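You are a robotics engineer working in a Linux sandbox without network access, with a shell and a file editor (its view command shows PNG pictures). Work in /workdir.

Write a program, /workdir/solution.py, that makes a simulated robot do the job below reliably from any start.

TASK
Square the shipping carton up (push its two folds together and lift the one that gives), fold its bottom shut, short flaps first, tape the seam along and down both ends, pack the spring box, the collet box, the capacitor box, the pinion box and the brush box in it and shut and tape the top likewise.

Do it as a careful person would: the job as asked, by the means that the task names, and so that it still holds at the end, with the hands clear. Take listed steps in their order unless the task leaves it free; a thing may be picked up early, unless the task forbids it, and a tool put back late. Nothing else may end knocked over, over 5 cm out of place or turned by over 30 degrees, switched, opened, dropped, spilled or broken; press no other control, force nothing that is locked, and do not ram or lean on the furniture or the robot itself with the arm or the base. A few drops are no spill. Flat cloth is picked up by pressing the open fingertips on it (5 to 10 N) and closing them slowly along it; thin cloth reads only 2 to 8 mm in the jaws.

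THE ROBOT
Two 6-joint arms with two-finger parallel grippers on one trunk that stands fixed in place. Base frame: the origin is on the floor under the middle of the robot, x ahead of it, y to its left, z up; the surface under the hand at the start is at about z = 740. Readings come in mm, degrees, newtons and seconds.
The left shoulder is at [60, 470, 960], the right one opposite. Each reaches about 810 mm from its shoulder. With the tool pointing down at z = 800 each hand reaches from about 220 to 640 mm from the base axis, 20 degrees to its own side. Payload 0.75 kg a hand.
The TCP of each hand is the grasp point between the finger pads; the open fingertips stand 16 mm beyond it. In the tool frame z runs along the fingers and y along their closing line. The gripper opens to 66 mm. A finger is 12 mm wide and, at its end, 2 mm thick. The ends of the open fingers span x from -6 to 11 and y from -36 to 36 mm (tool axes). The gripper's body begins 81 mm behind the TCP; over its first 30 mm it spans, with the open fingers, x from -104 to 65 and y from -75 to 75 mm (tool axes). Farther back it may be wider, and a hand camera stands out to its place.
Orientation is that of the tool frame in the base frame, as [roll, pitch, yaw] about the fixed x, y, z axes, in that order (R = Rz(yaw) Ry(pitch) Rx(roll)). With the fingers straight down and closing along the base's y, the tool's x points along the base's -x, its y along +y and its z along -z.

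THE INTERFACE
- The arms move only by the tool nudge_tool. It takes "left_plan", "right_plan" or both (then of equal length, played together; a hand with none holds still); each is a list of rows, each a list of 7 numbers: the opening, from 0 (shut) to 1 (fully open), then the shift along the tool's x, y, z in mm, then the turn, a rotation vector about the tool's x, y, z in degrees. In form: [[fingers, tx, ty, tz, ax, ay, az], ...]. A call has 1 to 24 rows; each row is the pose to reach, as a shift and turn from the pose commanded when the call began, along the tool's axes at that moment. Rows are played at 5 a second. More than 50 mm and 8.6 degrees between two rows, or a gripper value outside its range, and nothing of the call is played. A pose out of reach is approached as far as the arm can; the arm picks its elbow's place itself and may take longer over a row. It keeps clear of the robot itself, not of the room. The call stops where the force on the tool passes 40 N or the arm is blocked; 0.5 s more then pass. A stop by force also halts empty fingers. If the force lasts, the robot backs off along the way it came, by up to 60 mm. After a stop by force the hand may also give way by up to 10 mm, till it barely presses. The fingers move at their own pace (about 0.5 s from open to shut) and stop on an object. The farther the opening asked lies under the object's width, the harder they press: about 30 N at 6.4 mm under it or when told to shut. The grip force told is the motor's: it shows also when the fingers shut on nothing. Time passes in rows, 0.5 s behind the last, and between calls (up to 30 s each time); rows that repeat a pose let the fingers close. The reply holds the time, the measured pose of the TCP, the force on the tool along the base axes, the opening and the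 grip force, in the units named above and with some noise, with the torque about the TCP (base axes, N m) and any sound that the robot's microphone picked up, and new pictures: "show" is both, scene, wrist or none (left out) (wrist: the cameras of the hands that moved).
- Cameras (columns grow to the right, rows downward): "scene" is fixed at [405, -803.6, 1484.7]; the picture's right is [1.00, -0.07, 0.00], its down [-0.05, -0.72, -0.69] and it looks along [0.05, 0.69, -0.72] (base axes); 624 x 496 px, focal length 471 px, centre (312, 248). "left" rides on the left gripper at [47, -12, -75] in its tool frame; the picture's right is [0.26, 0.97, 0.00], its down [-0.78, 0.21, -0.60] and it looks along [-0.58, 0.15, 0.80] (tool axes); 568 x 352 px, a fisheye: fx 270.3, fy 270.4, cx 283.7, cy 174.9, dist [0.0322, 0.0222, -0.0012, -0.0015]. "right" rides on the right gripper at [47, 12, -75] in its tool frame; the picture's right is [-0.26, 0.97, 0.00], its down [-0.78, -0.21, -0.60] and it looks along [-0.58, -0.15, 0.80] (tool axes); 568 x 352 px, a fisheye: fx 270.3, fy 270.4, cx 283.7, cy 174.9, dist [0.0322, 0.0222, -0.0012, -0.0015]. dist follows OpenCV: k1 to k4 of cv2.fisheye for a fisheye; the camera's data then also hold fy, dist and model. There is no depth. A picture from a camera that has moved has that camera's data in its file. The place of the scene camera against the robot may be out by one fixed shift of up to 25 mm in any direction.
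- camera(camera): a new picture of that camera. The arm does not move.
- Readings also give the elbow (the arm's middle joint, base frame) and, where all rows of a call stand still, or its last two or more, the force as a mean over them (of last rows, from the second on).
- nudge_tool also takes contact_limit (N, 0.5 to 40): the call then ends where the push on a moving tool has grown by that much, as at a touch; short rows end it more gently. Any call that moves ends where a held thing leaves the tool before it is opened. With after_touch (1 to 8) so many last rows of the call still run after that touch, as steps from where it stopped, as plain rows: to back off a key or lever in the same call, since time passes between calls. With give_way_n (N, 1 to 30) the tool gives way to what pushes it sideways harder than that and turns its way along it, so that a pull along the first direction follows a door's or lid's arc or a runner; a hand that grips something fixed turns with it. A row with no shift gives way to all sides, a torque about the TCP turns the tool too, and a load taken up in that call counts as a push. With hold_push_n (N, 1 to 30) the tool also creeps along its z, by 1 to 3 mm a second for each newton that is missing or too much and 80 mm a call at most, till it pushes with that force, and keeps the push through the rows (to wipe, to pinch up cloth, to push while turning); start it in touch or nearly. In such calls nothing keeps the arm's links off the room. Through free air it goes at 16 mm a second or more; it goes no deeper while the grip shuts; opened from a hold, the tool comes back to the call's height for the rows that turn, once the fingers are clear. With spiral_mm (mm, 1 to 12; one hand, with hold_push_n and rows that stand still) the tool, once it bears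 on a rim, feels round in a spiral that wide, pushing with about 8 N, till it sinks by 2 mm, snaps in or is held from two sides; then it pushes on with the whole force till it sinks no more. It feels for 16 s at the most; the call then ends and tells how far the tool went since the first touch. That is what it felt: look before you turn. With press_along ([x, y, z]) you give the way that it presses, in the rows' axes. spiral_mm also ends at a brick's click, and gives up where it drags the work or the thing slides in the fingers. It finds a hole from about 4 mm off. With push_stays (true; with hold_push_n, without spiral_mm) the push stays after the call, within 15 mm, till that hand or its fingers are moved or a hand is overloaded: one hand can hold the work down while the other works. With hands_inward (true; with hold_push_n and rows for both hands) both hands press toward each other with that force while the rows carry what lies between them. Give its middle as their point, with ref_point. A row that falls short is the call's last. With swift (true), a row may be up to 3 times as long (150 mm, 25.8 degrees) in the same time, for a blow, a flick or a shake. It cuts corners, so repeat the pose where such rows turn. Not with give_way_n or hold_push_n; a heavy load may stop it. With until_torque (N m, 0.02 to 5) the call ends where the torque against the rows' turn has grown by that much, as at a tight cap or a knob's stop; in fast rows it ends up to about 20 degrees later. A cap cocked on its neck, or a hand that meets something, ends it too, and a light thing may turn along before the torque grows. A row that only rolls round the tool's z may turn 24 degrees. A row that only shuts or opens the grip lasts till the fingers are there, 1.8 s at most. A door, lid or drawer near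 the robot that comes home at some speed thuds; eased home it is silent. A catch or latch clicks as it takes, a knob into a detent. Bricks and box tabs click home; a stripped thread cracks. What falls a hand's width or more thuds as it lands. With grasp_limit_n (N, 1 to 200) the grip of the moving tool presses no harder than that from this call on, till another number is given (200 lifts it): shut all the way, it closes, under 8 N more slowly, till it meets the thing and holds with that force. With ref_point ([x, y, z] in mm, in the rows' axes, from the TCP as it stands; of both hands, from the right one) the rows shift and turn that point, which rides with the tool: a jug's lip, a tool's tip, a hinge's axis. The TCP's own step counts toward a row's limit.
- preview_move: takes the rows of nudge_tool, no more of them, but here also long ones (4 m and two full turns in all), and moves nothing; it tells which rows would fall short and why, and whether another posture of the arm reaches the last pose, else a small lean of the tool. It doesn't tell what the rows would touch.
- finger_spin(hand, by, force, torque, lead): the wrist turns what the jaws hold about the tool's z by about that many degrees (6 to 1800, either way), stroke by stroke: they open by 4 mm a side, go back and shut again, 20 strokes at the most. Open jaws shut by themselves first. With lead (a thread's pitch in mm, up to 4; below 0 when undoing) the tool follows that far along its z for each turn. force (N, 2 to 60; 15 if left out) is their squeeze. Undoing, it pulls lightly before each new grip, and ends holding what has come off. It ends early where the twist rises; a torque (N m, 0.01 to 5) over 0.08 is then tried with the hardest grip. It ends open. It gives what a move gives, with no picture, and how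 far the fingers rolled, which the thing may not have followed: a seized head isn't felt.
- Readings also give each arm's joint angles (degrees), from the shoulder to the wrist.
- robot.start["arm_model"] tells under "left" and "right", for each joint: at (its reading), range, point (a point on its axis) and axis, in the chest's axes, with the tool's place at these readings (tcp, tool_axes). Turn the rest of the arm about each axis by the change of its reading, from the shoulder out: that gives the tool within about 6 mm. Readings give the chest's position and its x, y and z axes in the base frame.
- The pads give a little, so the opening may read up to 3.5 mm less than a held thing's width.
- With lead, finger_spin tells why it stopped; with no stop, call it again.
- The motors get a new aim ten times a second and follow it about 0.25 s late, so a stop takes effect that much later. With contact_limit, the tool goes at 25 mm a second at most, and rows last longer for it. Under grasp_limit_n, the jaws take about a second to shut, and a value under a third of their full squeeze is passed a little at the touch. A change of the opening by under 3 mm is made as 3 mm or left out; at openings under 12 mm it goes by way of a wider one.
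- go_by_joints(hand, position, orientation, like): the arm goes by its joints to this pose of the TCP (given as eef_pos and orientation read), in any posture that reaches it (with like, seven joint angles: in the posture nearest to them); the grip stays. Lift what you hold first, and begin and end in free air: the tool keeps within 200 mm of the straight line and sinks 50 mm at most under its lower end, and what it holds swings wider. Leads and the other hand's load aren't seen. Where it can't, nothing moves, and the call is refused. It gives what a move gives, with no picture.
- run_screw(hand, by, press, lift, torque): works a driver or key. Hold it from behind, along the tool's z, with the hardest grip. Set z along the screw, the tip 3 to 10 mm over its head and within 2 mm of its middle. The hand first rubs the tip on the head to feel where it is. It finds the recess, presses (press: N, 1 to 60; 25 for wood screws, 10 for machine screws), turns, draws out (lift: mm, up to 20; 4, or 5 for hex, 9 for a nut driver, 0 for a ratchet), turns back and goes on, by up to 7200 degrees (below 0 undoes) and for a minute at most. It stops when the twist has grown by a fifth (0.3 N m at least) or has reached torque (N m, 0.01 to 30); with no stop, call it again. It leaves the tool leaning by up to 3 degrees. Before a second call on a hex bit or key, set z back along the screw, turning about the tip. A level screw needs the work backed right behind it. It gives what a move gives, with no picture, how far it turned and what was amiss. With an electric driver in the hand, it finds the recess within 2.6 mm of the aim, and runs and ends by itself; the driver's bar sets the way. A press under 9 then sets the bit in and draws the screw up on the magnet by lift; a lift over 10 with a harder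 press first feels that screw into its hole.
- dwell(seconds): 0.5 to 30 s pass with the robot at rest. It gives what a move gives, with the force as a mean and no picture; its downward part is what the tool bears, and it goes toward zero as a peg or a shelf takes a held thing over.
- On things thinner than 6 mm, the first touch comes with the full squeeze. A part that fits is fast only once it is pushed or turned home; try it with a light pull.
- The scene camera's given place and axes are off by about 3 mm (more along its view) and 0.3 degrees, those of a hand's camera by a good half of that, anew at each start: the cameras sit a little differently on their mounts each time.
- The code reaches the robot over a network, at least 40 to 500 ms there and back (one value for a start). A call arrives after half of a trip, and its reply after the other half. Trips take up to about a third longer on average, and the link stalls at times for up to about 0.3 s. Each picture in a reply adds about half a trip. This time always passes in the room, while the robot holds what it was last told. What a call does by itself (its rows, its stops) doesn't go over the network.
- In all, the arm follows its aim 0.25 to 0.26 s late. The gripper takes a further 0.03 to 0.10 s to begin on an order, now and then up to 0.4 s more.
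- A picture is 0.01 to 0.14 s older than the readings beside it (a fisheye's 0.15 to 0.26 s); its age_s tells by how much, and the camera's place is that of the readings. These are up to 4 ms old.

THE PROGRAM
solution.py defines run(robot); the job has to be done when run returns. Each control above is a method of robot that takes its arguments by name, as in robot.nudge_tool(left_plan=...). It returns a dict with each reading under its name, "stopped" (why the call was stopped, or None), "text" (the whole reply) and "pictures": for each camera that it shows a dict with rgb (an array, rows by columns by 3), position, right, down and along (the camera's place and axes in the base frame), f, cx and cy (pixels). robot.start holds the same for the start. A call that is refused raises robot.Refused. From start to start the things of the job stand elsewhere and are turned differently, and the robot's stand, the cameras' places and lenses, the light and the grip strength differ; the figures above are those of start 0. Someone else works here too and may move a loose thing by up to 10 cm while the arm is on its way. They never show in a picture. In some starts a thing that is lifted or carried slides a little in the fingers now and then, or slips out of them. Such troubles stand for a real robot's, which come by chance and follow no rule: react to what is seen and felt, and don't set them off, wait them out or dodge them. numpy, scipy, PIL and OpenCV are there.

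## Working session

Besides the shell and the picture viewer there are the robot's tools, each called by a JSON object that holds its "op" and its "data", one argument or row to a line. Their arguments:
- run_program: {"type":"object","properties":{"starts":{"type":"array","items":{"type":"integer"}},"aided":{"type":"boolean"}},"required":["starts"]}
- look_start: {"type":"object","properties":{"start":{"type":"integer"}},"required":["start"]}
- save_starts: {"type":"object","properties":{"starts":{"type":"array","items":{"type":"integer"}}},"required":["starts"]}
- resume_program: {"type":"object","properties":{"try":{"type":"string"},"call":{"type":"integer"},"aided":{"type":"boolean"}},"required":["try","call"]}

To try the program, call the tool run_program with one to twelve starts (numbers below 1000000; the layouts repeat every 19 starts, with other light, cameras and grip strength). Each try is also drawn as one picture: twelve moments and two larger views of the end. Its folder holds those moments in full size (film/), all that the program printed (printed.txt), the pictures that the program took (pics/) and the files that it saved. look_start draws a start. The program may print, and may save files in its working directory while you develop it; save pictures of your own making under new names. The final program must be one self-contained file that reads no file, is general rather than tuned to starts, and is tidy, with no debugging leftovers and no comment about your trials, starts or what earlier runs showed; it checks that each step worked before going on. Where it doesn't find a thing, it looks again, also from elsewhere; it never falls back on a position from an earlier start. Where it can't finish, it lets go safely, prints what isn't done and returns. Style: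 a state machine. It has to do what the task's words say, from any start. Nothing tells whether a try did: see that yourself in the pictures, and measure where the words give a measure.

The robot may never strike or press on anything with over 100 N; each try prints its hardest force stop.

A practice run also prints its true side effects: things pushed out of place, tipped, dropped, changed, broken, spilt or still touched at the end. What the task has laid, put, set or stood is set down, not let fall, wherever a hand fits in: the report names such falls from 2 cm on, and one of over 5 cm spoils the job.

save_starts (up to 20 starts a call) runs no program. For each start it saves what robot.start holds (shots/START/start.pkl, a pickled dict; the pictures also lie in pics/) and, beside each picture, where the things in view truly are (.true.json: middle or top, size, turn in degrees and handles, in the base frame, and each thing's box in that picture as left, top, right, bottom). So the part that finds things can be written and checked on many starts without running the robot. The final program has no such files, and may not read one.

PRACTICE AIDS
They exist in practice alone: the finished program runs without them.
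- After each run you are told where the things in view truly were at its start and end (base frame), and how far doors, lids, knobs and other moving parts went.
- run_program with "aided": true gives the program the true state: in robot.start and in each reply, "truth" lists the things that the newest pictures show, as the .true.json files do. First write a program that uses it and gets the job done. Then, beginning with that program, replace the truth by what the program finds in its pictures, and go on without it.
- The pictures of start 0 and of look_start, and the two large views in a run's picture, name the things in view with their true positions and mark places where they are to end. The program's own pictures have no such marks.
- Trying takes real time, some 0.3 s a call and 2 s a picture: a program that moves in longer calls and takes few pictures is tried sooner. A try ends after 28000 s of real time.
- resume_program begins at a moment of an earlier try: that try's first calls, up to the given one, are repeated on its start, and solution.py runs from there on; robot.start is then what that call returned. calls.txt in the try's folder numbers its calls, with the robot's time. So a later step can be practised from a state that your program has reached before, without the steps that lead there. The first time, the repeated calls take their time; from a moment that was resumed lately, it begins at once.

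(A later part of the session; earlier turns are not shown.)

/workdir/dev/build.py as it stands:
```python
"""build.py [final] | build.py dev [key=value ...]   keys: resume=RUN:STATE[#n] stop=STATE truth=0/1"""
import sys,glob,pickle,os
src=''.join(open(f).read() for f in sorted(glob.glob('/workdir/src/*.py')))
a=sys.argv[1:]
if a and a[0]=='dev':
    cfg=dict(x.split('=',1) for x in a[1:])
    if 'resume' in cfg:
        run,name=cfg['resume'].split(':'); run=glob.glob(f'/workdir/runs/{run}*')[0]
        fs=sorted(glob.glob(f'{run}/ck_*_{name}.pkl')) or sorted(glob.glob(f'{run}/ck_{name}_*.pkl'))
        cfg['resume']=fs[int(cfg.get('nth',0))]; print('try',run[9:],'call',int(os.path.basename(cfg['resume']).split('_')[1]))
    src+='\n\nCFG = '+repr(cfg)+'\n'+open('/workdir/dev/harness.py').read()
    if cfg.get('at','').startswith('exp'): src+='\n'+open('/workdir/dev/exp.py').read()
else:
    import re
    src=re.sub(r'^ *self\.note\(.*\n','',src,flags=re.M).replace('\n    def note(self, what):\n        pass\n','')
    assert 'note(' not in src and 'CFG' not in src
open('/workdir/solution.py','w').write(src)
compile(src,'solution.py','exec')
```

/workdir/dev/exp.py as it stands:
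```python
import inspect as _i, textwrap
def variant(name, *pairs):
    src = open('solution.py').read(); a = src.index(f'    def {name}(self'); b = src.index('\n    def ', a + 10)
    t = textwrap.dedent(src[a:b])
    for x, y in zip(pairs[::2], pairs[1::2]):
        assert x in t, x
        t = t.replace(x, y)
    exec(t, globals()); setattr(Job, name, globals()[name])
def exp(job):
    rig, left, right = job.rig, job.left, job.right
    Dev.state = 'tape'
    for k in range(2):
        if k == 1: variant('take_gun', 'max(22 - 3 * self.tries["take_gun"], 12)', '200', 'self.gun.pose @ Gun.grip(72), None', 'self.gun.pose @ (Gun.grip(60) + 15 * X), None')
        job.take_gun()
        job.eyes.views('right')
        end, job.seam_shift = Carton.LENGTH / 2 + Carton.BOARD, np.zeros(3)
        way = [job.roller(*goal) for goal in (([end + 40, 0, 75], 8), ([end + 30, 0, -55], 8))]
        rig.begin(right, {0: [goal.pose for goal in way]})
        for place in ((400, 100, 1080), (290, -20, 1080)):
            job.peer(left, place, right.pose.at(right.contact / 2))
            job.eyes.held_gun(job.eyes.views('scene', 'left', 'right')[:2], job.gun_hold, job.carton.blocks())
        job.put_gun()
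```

```bash
cd /workdir; python dev/build.py dev; cat dev/harness.py | head -120
```

```text
import pickle, sys, time
np.set_printoptions(suppress=True, precision=1, linewidth=200)
import builtins
LOG = open('log.txt', 'w', buffering=1)
def print(*a, **k):
    builtins.print(*a, **k, file=LOG); s = ' '.join(map(str, a))
    if not s.startswith(('#', '   ', '==')): builtins.print(s[:140])
class Counted:
    def __init__(s, robot, n=0): s._r, s.n, s.start, s.Refused, s.last, s.heard = robot, n, robot.start, robot.Refused, robot.start, []
    def __getattr__(s, name):
        if name.startswith('__'): raise AttributeError(name)
        def f(**kw):
            s.n += 1
            rep = getattr(s._r, name)(**kw)
            if 'left_eef_pos' in rep: s.last = rep
            for l in rep['text'].split('\n'):
                if 'heard' in l: s.heard.append(l.replace('heard: ', ''))
                if 'out of reach' in l or 'would meet' in l: print('!!', s.n, l[:160])
            if rep.get('stopped'): print('!! STOP', s.n, rep['stopped'][:160])
            return rep
        return f
def true_carton(T, expected):
    g = lambda n: T.get('shipping carton' + n)
    def fit(shear):
        c = Carton(Pose(np.zeros(3), np.eye(3)), shear, (0.0,) * 8); A, B = [], []
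        for i, n in enumerate([' right', ' back', ' left', ' front']):
            w = g(n + ' wall' if i < 3 else '')
            if w: A.append(c.wall(i).p); B.append(w['centre'])
            for j, e in enumerate([' bottom flap', ' top flap']):
                if g(n + e):
                    f = c.flap(i + 4 * j); A += [f.p, f.at([60, 0, 0])]; B += [g(n + e)['pivot'], np.array(g(n + e)['pivot']) + 60 * np.array(g(n + e)['axis'])]
        A, B = np.array(A), np.array(B); R = Rotation.align_vectors(B - B.mean(0), A - A.mean(0))[0].as_matrix(); p = B.mean(0) - R @ A.mean(0)
        return np.abs(A @ R.T + p - B).mean(), R, p
    if sum('carton' in n and 'inside' not in n for n in T) < 2: raise KeyError
    lw = g(' left wall') or g(' right wall')
    shear = lw['now'] if lw else optimize.minimize_scalar(lambda a: fit(a)[0], bounds=(1, 140)).x
    err, R, p = fit(shear)
    if err > 2: print('TRUTH FIT', err)
    names = [' right', ' back', ' left', ' front']; ends = [' bottom flap', ' top flap']
    if R[2, 2] < -0.7 or R[2, 2] < 0.5 and expected and R[:, 2] @ expected.pose.R[:, 2] < -0.5:
        R = R @ turn(X, 180); shear = 180 - shear; names = [' right', ' front', ' left', ' back']; ends = ends[::-1]
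    old = expected.bends if expected else (0.0,) * 8
    return Carton(Pose(p, R), shear, tuple(g(n + e)['now'] if g(n + e) else old[4 * j + i] for j, e in enumerate(ends) for i, n in enumerate(names)))
def show(c):
    tilt = np.degrees(np.arccos(np.clip(abs(c.pose.R[2]).max(), 0, 1)))
    return f"C{c.pose.p.round().astype(int)} y{c.yaw:.0f} t{tilt:.0f} w{c.shear:.0f} b" + '/'.join(f'{b:.0f}' for b in c.bends[:4])
class Dev:
    T, gauge, depth, job, state, n0, t0 = {}, np.zeros(3), 0, None, '', 0, time.time()
def truth_of(rep): return {t['name']: t for t in rep.get('truth', [])}
def true_gun(T, guess):
    t = T['red tape gun']; c, h = np.array(t['centre']), np.array(t['handles'][0])
    return Pose(c + Dev.gauge, axes(h - c, guess.R[:, 1]) @ axes(np.array([-94., -17, 0]), Y).T)
def gauged(T, expected):
    c = true_carton(T, expected); return c.moved(c.pose + Dev.gauge)
def versus(kind, thing, share):
    T = Dev.T
    if thing is None: return f'{kind} none'
    try:
        if kind == 'carton':
            c = gauged(T, thing)
            return f"{share:.2f} d{(thing.pose.p - c.pose.p).round().astype(int)} y{wrap(thing.yaw - c.yaw, 180):.0f} w{thing.shear - c.shear:.0f} b" + '/'.join(f'{a - b:.0f}' for a, b in zip(thing.bends[:4], c.bends)) + '  ' + show(c)
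        t = T['red tape gun' if kind == 'gun' else kind + ' box']
        return f"{kind[:3]} {share:.2f} d{(thing.pose.p - t['centre'] - Dev.gauge).round().astype(int)} y{wrap(azimuth(thing.pose.R[:, 0]) - t['yaw'], 360 if kind == 'gun' else 90):.0f}"
    except Exception as e: return f'{kind[:3]} {share:.2f} at {thing.pose.p.round()} ?'
def logged(name, text):
    inner = getattr(Eyes, name)
    def f(s, *a, **k):
        Dev.depth += 1; t = time.process_time()
        try: r = inner(s, *a, **k)
        finally: Dev.depth -= 1
        if not Dev.depth: print(f'   {name}', text(s, a, r), f'{time.process_time() - t:.0f}s' * (time.process_time() - t > 3))
        return r
    setattr(Eyes, name, f)
def log_held(s, a, r):
    hand = s.rig.right.pose; out = f'{r[1]:.2f} hold{r[0].p.round()} s{azimuth([r[0].R[0, 2], -r[0].R[2, 2]]):.0f}'
    if 'red tape gun' in Dev.T:
        g = hand @ r[0].inverse(); out += f' roller error {g.R.T @ (g.at(Gun.ROLLER) - true_gun(Dev.T, g).at(Gun.ROLLER))}'
    return out
def log_calibrate(s, a, r):
    if 'shipping carton' in Dev.flat: Dev.gauge = r.pose.p - true_carton(Dev.flat, r).pose.p
    return f'gauge {Dev.gauge} ' + ' '.join(f'{x.offsets} {x.base}' for x in s.rig.arms)
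logged('carton', lambda s, a, r: versus('carton', *r))
for _n in ('locate', 'find', 'refine'): logged(_n, lambda s, a, r: versus(a[1], *r))
logged('free_places', lambda s, a, r: f'{len(r)} {r.min(0)[:2]} {r.max(0)[:2]}')
logged('held_gun', log_held); logged('calibrate', log_calibrate); logged('tape_is_whole', lambda s, a, r: r)
def plain(v):
    if isinstance(v, (Pose, Carton, Box, Gun)): return (type(v).__name__, *[plain(u) for u in v])
    if isinstance(v, dict): return {k: plain(u) for k, u in v.items()}
    return [plain(u) for u in v] if isinstance(v, list) else v
def views(s, *names):
    out, pics, T = [], {}, {}
    for name in names:
        rep = s.rig.call('camera', camera=name); pics[name] = picture = dict(rep['pictures'][name]); T.update(truth_of(rep))
        view = View(name, picture, s.arms[name].correction if name in s.arms else s.scene_correction, s.rig.arms)
        view.table = s.table[name]; out.append(view)
    Dev.T = T = {**truth_of(s.rig.robot.last), **T}; job = Dev.job
    if Dev.state == 'survey': Dev.flat = {**getattr(Dev, 'flat', {}), **T}
    if CFG.get('rec', '1') == '1':
        for p in pics.values(): p['rgb'] = cv2.imencode('.png', np.asarray(p['rgb'])[:, :, ::-1])[1].tobytes()
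        pickle.dump(dict(state=Dev.state, caller=sys._getframe(1).f_code.co_name, pics=pics, truth=T, gauge=Dev.gauge, table=s.table, scene=plain(s.scene_correction),
                         last={k: v for k, v in s.rig.robot.last.items() if k not in ('pictures', 'truth', 'text')}, calib=[(a.offsets, a.base) for a in s.rig.arms],
                         **{k: plain(getattr(job, k)) for k in ('carton', 'guesses', 'boxes', 'gun', 'gun_hold', 'taped')}), open(f'rec_{s.rig.robot.n:04d}.pkl', 'wb'))
    return out
Eyes.views = views
class Stop(BaseException): pass
def note(job, what):
    rig = job.rig
    if callable(what):
        Dev.state = name = what.__name__; job.tries[name] -= 1; save(job, name); job.tries[name] += 1
        if name != 'inspect': print(f"== #{rig.robot.n} t={rig.robot.last['clock']:.0f} r={time.time() - Dev.t0:.0f} {name}")
        if name == CFG.get('stop') and rig.robot.n > Dev.n0:
            Dev.stops = getattr(Dev, 'stops', 0) + 1
            if Dev.stops > int(CFG.get('after', 0)): raise Stop
        return
    out = f'#{rig.robot.n} {what} '
    out += ' '.join(f"{a.name[0]}{(a.pose.p - a.target.p).round().astype(int)}o{a.opening:.0f}" for a in rig.arms if np.abs(a.aim - job.PARKED).max() > 1 and a.name[0] in CFG.get('arms', 'lr'))
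    T = truth_of(rig.robot.last)
    try: c = gauged(T, job.carton); out += ' ' + show(c) * (show(c) != getattr(Dev, 'shown', '')); Dev.shown = show(c)
    except Exception as e: c = None
    if job.gun_hold is not None and c and 'red tape gun' in T:
```

View /workdir/runs/115_start1018/film.png

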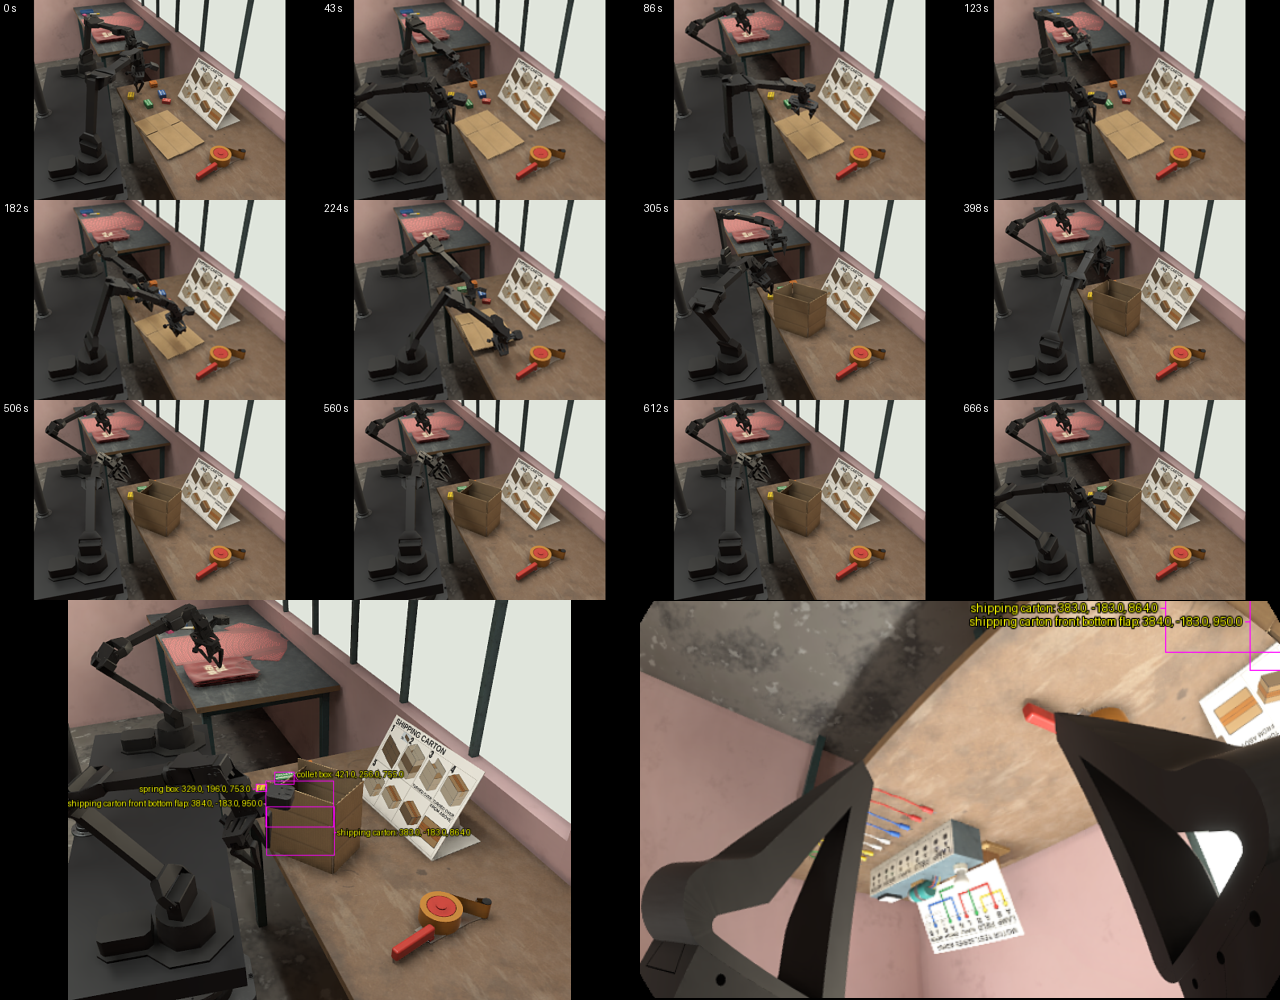

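```bash
cd /workdir; python - <<'E'
import cv2,numpy as np
d='runs/115_start1018/pics/'
fs=['173_scene','174_left','175_right','179_scene','180_right','192_scene','193_left','194_right','198_scene','199_right','218_scene','219_right']
ims=[cv2.resize(cv2.imread(d+f+'.png'),(500,350)) for f in fs]
for i,f in zip(ims,fs): cv2.putText(i,f,(4,16),0,0.55,(0,255,255),2)
cv2.imwrite('/tmp/m.png',np.vstack([np.hstack(ims[k:k+3]) for k in range(0,12,3)]))
E
```

```text
(no output)
```

View /tmp/m.png

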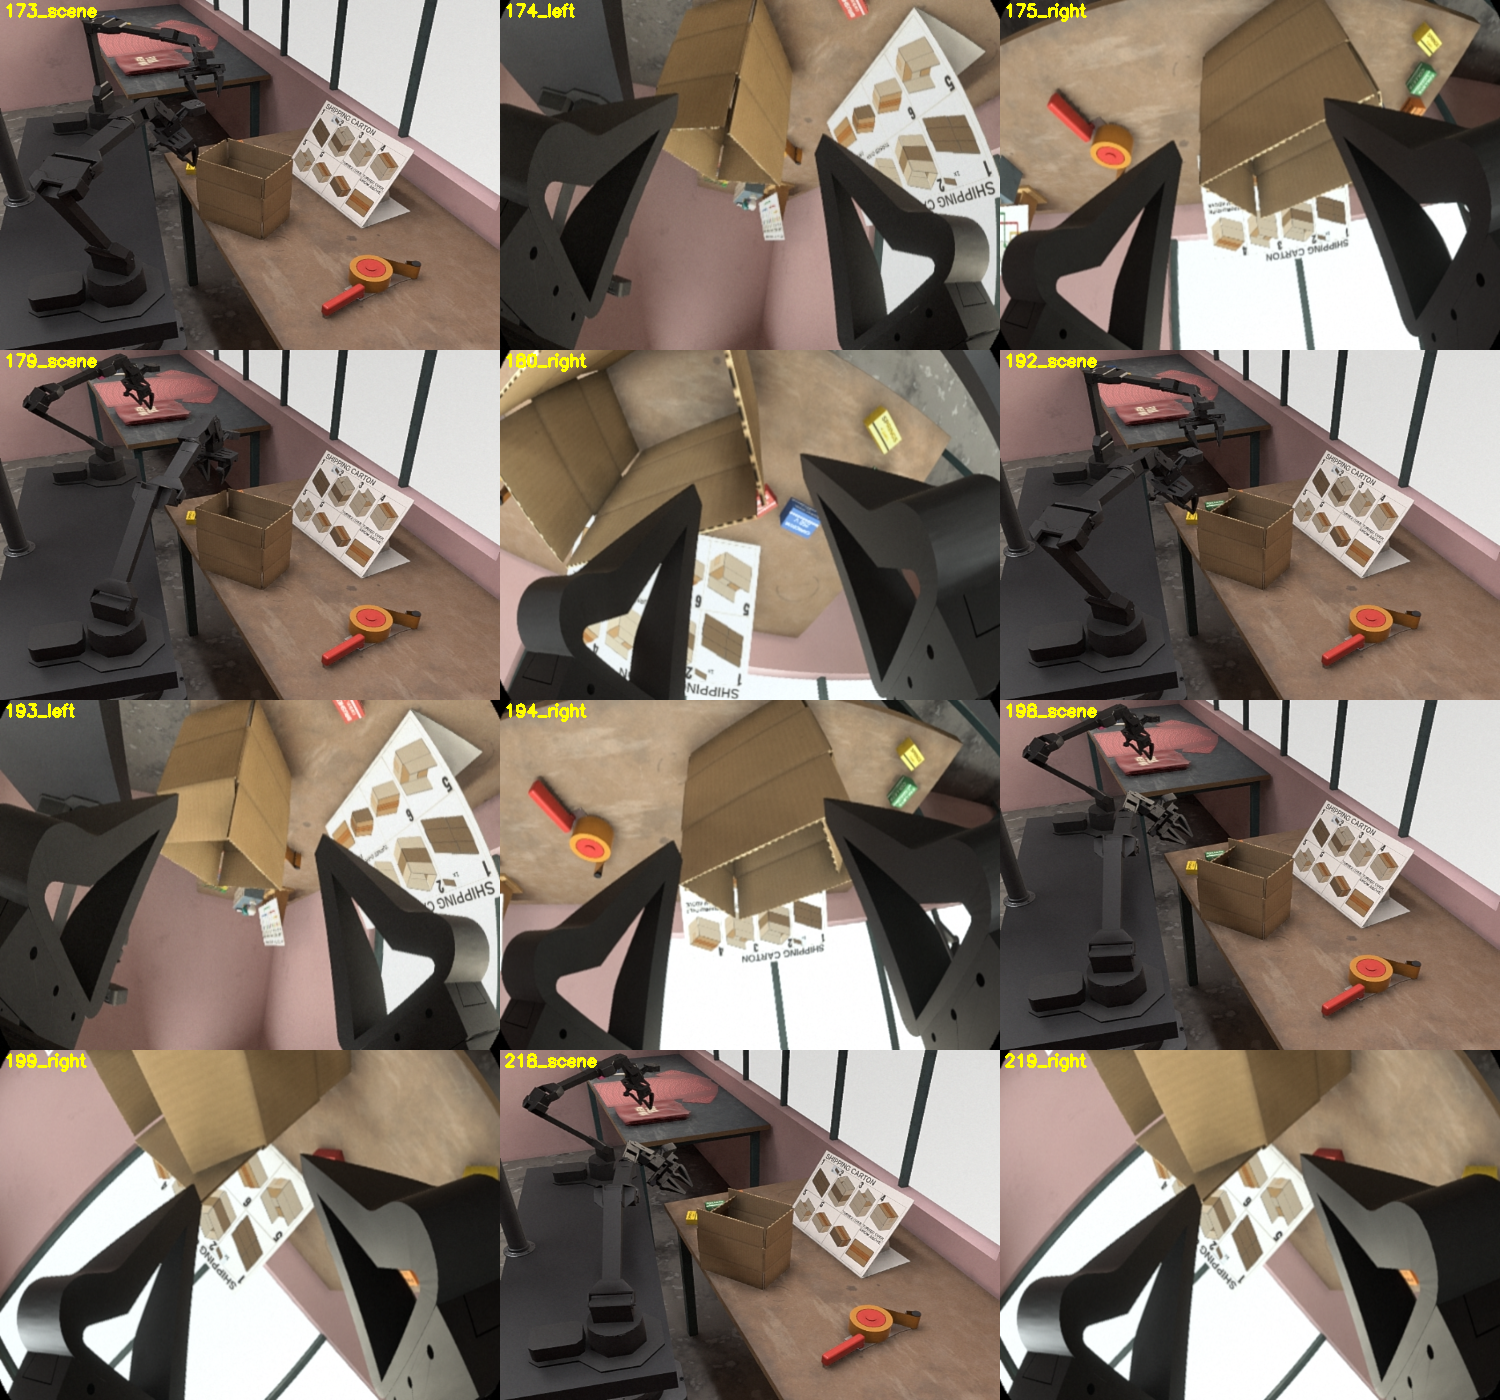

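{"op": "run_program", "data": {
  "starts": [1018,1014,20003],
  "aided": true
}}

```text
start 1018: the program ran to its end; ended at 672 s after 241 calls; force stops 0; side effects: none; picture: runs/116_start1018/film.png
truly, at the start (base frame, mm): shipping carton middle [456.0, -153.0, 742.0], turned -71.0 degrees; spring box middle [329.0, 196.0, 753.0], turned 74.0 degrees; shipping carton inside top [417.0, -167.0, 818.0], turned -71.0 degrees; collet box middle [425.0, 69.0, 755.0], turned 102.0 degrees; capacitor box middle [542.0, 163.0, 756.0], turned -89.0 degrees; pinion box middle [513.0, 307.0, 758.0], turned 4.0 degrees; brush box middle [552.0, 78.0, 752.0], turned 154.0 degrees; shipping carton left bottom flap middle [367.0, -148.0, 748.0], turned to 0.0 degrees (shut 90.0, open 0.0); shipping carton front bottom flap middle [375.0, -182.0, 742.0], turned to 0.0 degrees (shut 90.0, open 0.0); shipping carton left wall middle [445.0, -120.0, 748.0], turned to 2.0 degrees (shut 90.0, open 0.0); shipping carton left top flap middle [522.0, -93.0, 748.0], turned to 0.0 degrees (shut 90.0, open 0.0); shipping carton back bottom flap middle [425.0, -324.0, 751.0], turned to 0.0 degrees (shut 90.0, open 0.0); shipping carton front top flap middle [538.0, -125.0, 742.0], turned to 0.0 degrees (shut 90.0, open 0.0); shipping carton back wall middle [506.0, -295.0, 751.0], turned to 178.0 degrees (shut 90.0, open 0.0); shipping carton right bottom flap middle [440.0, -355.0, 744.0], turned to -0.0 degrees (shut 90.0, open 0.0); shipping carton right wall middle [518.0, -328.0, 744.0], turned to 2.0 degrees (shut 90.0, open 0.0)
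truly, at the end (base frame, mm): shipping carton middle [372.0, -191.0, 864.0], turned -47.0 degrees; spring box middle [329.0, 196.0, 753.0], turned 74.0 degrees; collet box middle [421.0, 257.0, 755.0], turned 1.0 degrees; capacitor box middle [542.0, 163.0, 756.0], turned -89.0 degrees; pinion box middle [513.0, 307.0, 758.0], turned 4.0 degrees; brush box middle [552.0, 78.0, 752.0], turned 154.0 degrees; shipping carton front bottom flap middle [373.0, -190.0, 950.0], turned to 1.3 degrees (shut 90.0, open 0.0)
truly, parts that move: shipping carton left bottom flap turns from 90 (shut) to 0 (open) degrees: 0 at the start, -1.6 to 57.8 on the way, 31 at the end; shipping carton front bottom flap turns from 90 (shut) to 0 (open) degrees: 0 at the start, -0.5 to 7.7 on the way, 1.3 at the end; shipping carton left wall turns from 90 (shut) to 0 (open) degrees: 2 at the start, 2 to 135 on the way, 87.3 at the end; shipping carton left top flap turns from 90 (shut) to 0 (open) degrees: 0 at the start, 0 to 0 on the way, -0 at the end; shipping carton back bottom flap turns from 90 (shut) to 0 (open) degrees: 0 at the start, -7.4 to 4.4 on the way, 0.8 at the end; shipping carton front top flap turns from 90 (shut) to 0 (open) degrees: 0 at the start, -1.9 to 12.2 on the way, 1 at the end; shipping carton back wall turns from 90 (shut) to 0 (open) degrees: 178 at the start, 45 to 178 on the way, 92.7 at the end; shipping carton right bottom flap turns from 90 (shut) to 0 (open) degrees: -0 at the start, -3.5 to 57.1 on the way, 30.8 at the end
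!! 138 left hand out of reach, approached as far as the arm can: row 1 (row 1: the arm can't take that pose from this posture; short by 0.0 
crease_short: the fingers have missed the flap
crease_short: the fingers have missed the flap
crease_short: the fingers have missed the flap
Giving up at 'crease_short': the bottom is not shut and taped; the spring box is not packed; the collet box is not packed; the capacitor box
end r=449 cpu=47

start 1014: the program ran to its end; ended at 295 s after 132 calls; force stops 0; side effects: none; picture: runs/116_start1014/film.png
truly, at the start (base frame, mm): spring box middle [344.0, 177.0, 753.0], turned -82.0 degrees; shipping carton inside top [431.0, -183.0, 818.0], turned -113.0 degrees; collet box middle [399.0, 8.0, 755.0], turned -98.0 degrees; capacitor box middle [473.0, 26.0, 756.0], turned -100.0 degrees; pinion box middle [307.0, 87.0, 758.0], turned -149.0 degrees; brush box middle [564.0, -20.0, 752.0], turned -151.0 degrees; shipping carton back bottom flap middle [332.0, -304.0, 751.0], turned to 0.0 degrees (shut 90.0, open 0.0); shipping carton front bottom flap middle [390.0, -166.0, 742.0], turned to 0.0 degrees (shut 90.0, open 0.0); shipping carton right bottom flap middle [323.0, -338.0, 744.0], turned to -0.0 degrees (shut 90.0, open 0.0); shipping carton back wall middle [412.0, -337.0, 751.0], turned to 178.0 degrees (shut 90.0, open 0.0); shipping carton left bottom flap middle [407.0, -135.0, 748.0], turned to 0.0 degrees (shut 90.0, open 0.0); shipping carton right wall middle [399.0, -370.0, 744.0], turned to 2.0 degrees (shut 90.0, open 0.0); shipping carton left wall middle [483.0, -167.0, 748.0], turned to 2.0 degrees (shut 90.0, open 0.0); shipping carton back top flap middle [492.0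, -371.0, 751.0], turned to 0.0 degrees (shut 90.0, open 0.0); shipping carton right top flap middle [475.0, -401.0, 744.0], turned to -0.0 degrees (shut 90.0, open 0.0); shipping carton front top flap middle [549.0, -232.0, 742.0], turned to 0.0 degrees (shut 90.0, open 0.0)
truly, at the end (base frame, mm): shipping carton middle [470.0, -199.0, 742.0], turned -113.0 degrees; spring box middle [344.0, 177.0, 753.0], turned -82.0 degrees; shipping carton inside top [431.0, -183.0, 818.0], turned -113.0 degrees; collet box middle [516.0, 252.0, 755.0], turned 180.0 degrees; capacitor box middle [428.0, 237.0, 756.0], turned 180.0 degrees; pinion box middle [307.0, 87.0, 758.0], turned -149.0 degrees; brush box middle [422.0, 165.0, 752.0], turned 168.0 degrees; shipping carton right bottom flap middle [323.0, -338.0, 744.0], turned to -0.0 degrees (shut 90.0, open 0.0); shipping carton right wall middle [399.0, -370.0, 744.0], turned to 2.0 degrees (shut 90.0, open 0.0); shipping carton back bottom flap middle [332.0, -304.0, 751.0], turned to 0.0 degrees (shut 90.0, open 0.0)
truly, parts that move: shipping carton back bottom flap turns from 90 (shut) to 0 (open) degrees: 0 at the start, 0 to 0 on the way, 0 at the end; shipping carton front bottom flap turns from 90 (shut) to 0 (open) degrees: 0 at the start, 0 to 0 on the way, 0 at the end; shipping carton right bottom flap turns from 90 (shut) to 0 (open) degrees: -0 at the start, -0 to -0 on the way, -0 at the end; shipping carton back wall turns from 90 (shut) to 0 (open) degrees: 178 at the start, 178 to 178 on the way, 178 at the end; shipping carton left bottom flap turns from 90 (shut) to 0 (open) degrees: 0 at the start, 0 to 0 on the way, 0 at the end; shipping carton right wall turns from 90 (shut) to 0 (open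) degrees: 2 at the start, 2 to 2 on the way, 2 at the end; shipping carton left wall turns from 90 (shut) to 0 (open) degrees: 2 at the start, 2 to 2 on the way, 2 at the end; shipping carton back top flap turns from 90 (shut) to 0 (open) degrees: 0 at the start, 0 to 0 on the way, 0 at the end
clear: a box cannot be moved out of the way
clear: a box cannot be moved out of the way
clear: a box cannot be moved out of the way
clear: a box cannot be moved out of the way
clear: a box cannot be moved out of the way
clear: a box cannot be moved out of the way
clear: a box cannot be moved out of the way
clear: a box cannot be moved out of the way
clear: a box cannot be moved out of the way
clear: a box cannot be moved out of the way
clear: a box cannot be moved out of the way
Giving up at 'clear': the bottom is not shut and taped; the spring box is not packed; the collet box is not packed; the capacitor box is not
end r=188 cpu=15

start 20003: the program ran to its end; ended at 1050 s after 373 calls; force stops 0; side effects: none; picture: runs/116_start20003/film.png
truly, at the start (base frame, mm): shipping carton middle [468.0, -144.0, 742.0], turned -75.0 degrees; spring box middle [331.0, 90.0, 753.0], turned 2.0 degrees; shipping carton inside top [428.0, -155.0, 818.0], turned -75.0 degrees; collet box middle [566.0, 96.0, 755.0], turned 117.0 degrees; capacitor box middle [478.0, 195.0, 756.0], turned -23.0 degrees; pinion box middle [328.0, 183.0, 758.0], turned -26.0 degrees; brush box middle [438.0, 68.0, 752.0], turned 55.0 degrees; shipping carton left bottom flap middle [380.0, -131.0, 748.0], turned to 0.0 degrees (shut 90.0, open 0.0); shipping carton front bottom flap middle [385.0, -166.0, 742.0], turned to 0.0 degrees (shut 90.0, open 0.0); shipping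 carton left wall middle [459.0, -110.0, 748.0], turned to 2.0 degrees (shut 90.0, open 0.0); shipping carton back bottom flap middle [424.0, -311.0, 751.0], turned to 0.0 degrees (shut 90.0, open 0.0); shipping carton left top flap middle [539.0, -88.0, 748.0], turned to 0.0 degrees (shut 90.0, open 0.0); shipping carton back wall middle [507.0, -288.0, 751.0], turned to 178.0 degrees (shut 90.0, open 0.0); shipping carton front top flap middle [552.0, -121.0, 742.0], turned to 0.0 degrees (shut 90.0, open 0.0); shipping carton right bottom flap middle [437.0, -344.0, 744.0], turned to -0.0 degrees (shut 90.0, open 0.0); shipping carton right wall middle [517.0, -322.0, 744.0], turned to 2.0 degrees (shut 90.0, open 0.0)
truly, at the end (base frame, mm): shipping carton middle [391.0, -214.0, 864.0], turned -46.0 degrees; spring box middle [331.0, 90.0, 753.0], turned 2.0 degrees; shipping carton inside top [447.0, -161.0, 906.0], turned -46.0 degrees; collet box middle [566.0, 96.0, 755.0], turned 117.0 degrees; capacitor box middle [478.0, 195.0, 756.0], turned -23.0 degrees; pinion box middle [328.0, 183.0, 758.0], turned -26.0 degrees; brush box middle [422.0, 265.0, 752.0], turned 0.0 degrees; shipping carton front bottom flap middle [403.0, -203.0, 947.0], turned to 25.2 degrees (shut 90.0, open 0.0)
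truly, parts that move: shipping carton left bottom flap turns from 90 (shut) to 0 (open) degrees: 0 at the start, -0.6 to 142.6 on the way, 88.1 at the end; shipping carton front bottom flap turns from 90 (shut) to 0 (open) degrees: 0 at the start, -1.5 to 46 on the way, 25.2 at the end; shipping carton left wall turns from 90 (shut) to 0 (open) degrees: 2 at the start, 2 to 135 on the way, 87.5 at the end; shipping carton back bottom flap turns from 90 (shut) to 0 (open) degrees: 0 at the start, -26.3 to 22.1 on the way, -8.8 at the end; shipping carton left top flap turns from 90 (shut) to 0 (open) degrees: 0 at the start, 0 to 0 on the way, -0 at the end; shipping carton back wall turns from 90 (shut) to 0 (open) degrees: 178 at the start, 45 to 178 on the way, 92.5 at the end; shipping carton front top flap turns from 90 (shut) to 0 (open) degrees: 0 at the start, -1.2 to 3.7 on the way, 1.1 at the end; shipping carton right bottom flap turns from 90 (shut) to 0 (open) degrees: -0 at the start, -0 to 146.1 on the way, 88.1 at the end
Giving up at 'fold_long': the bottom is not shut and taped; the spring box is not packed; the collet box is not packed; the capacitor box is
end r=740 cpu=90
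```

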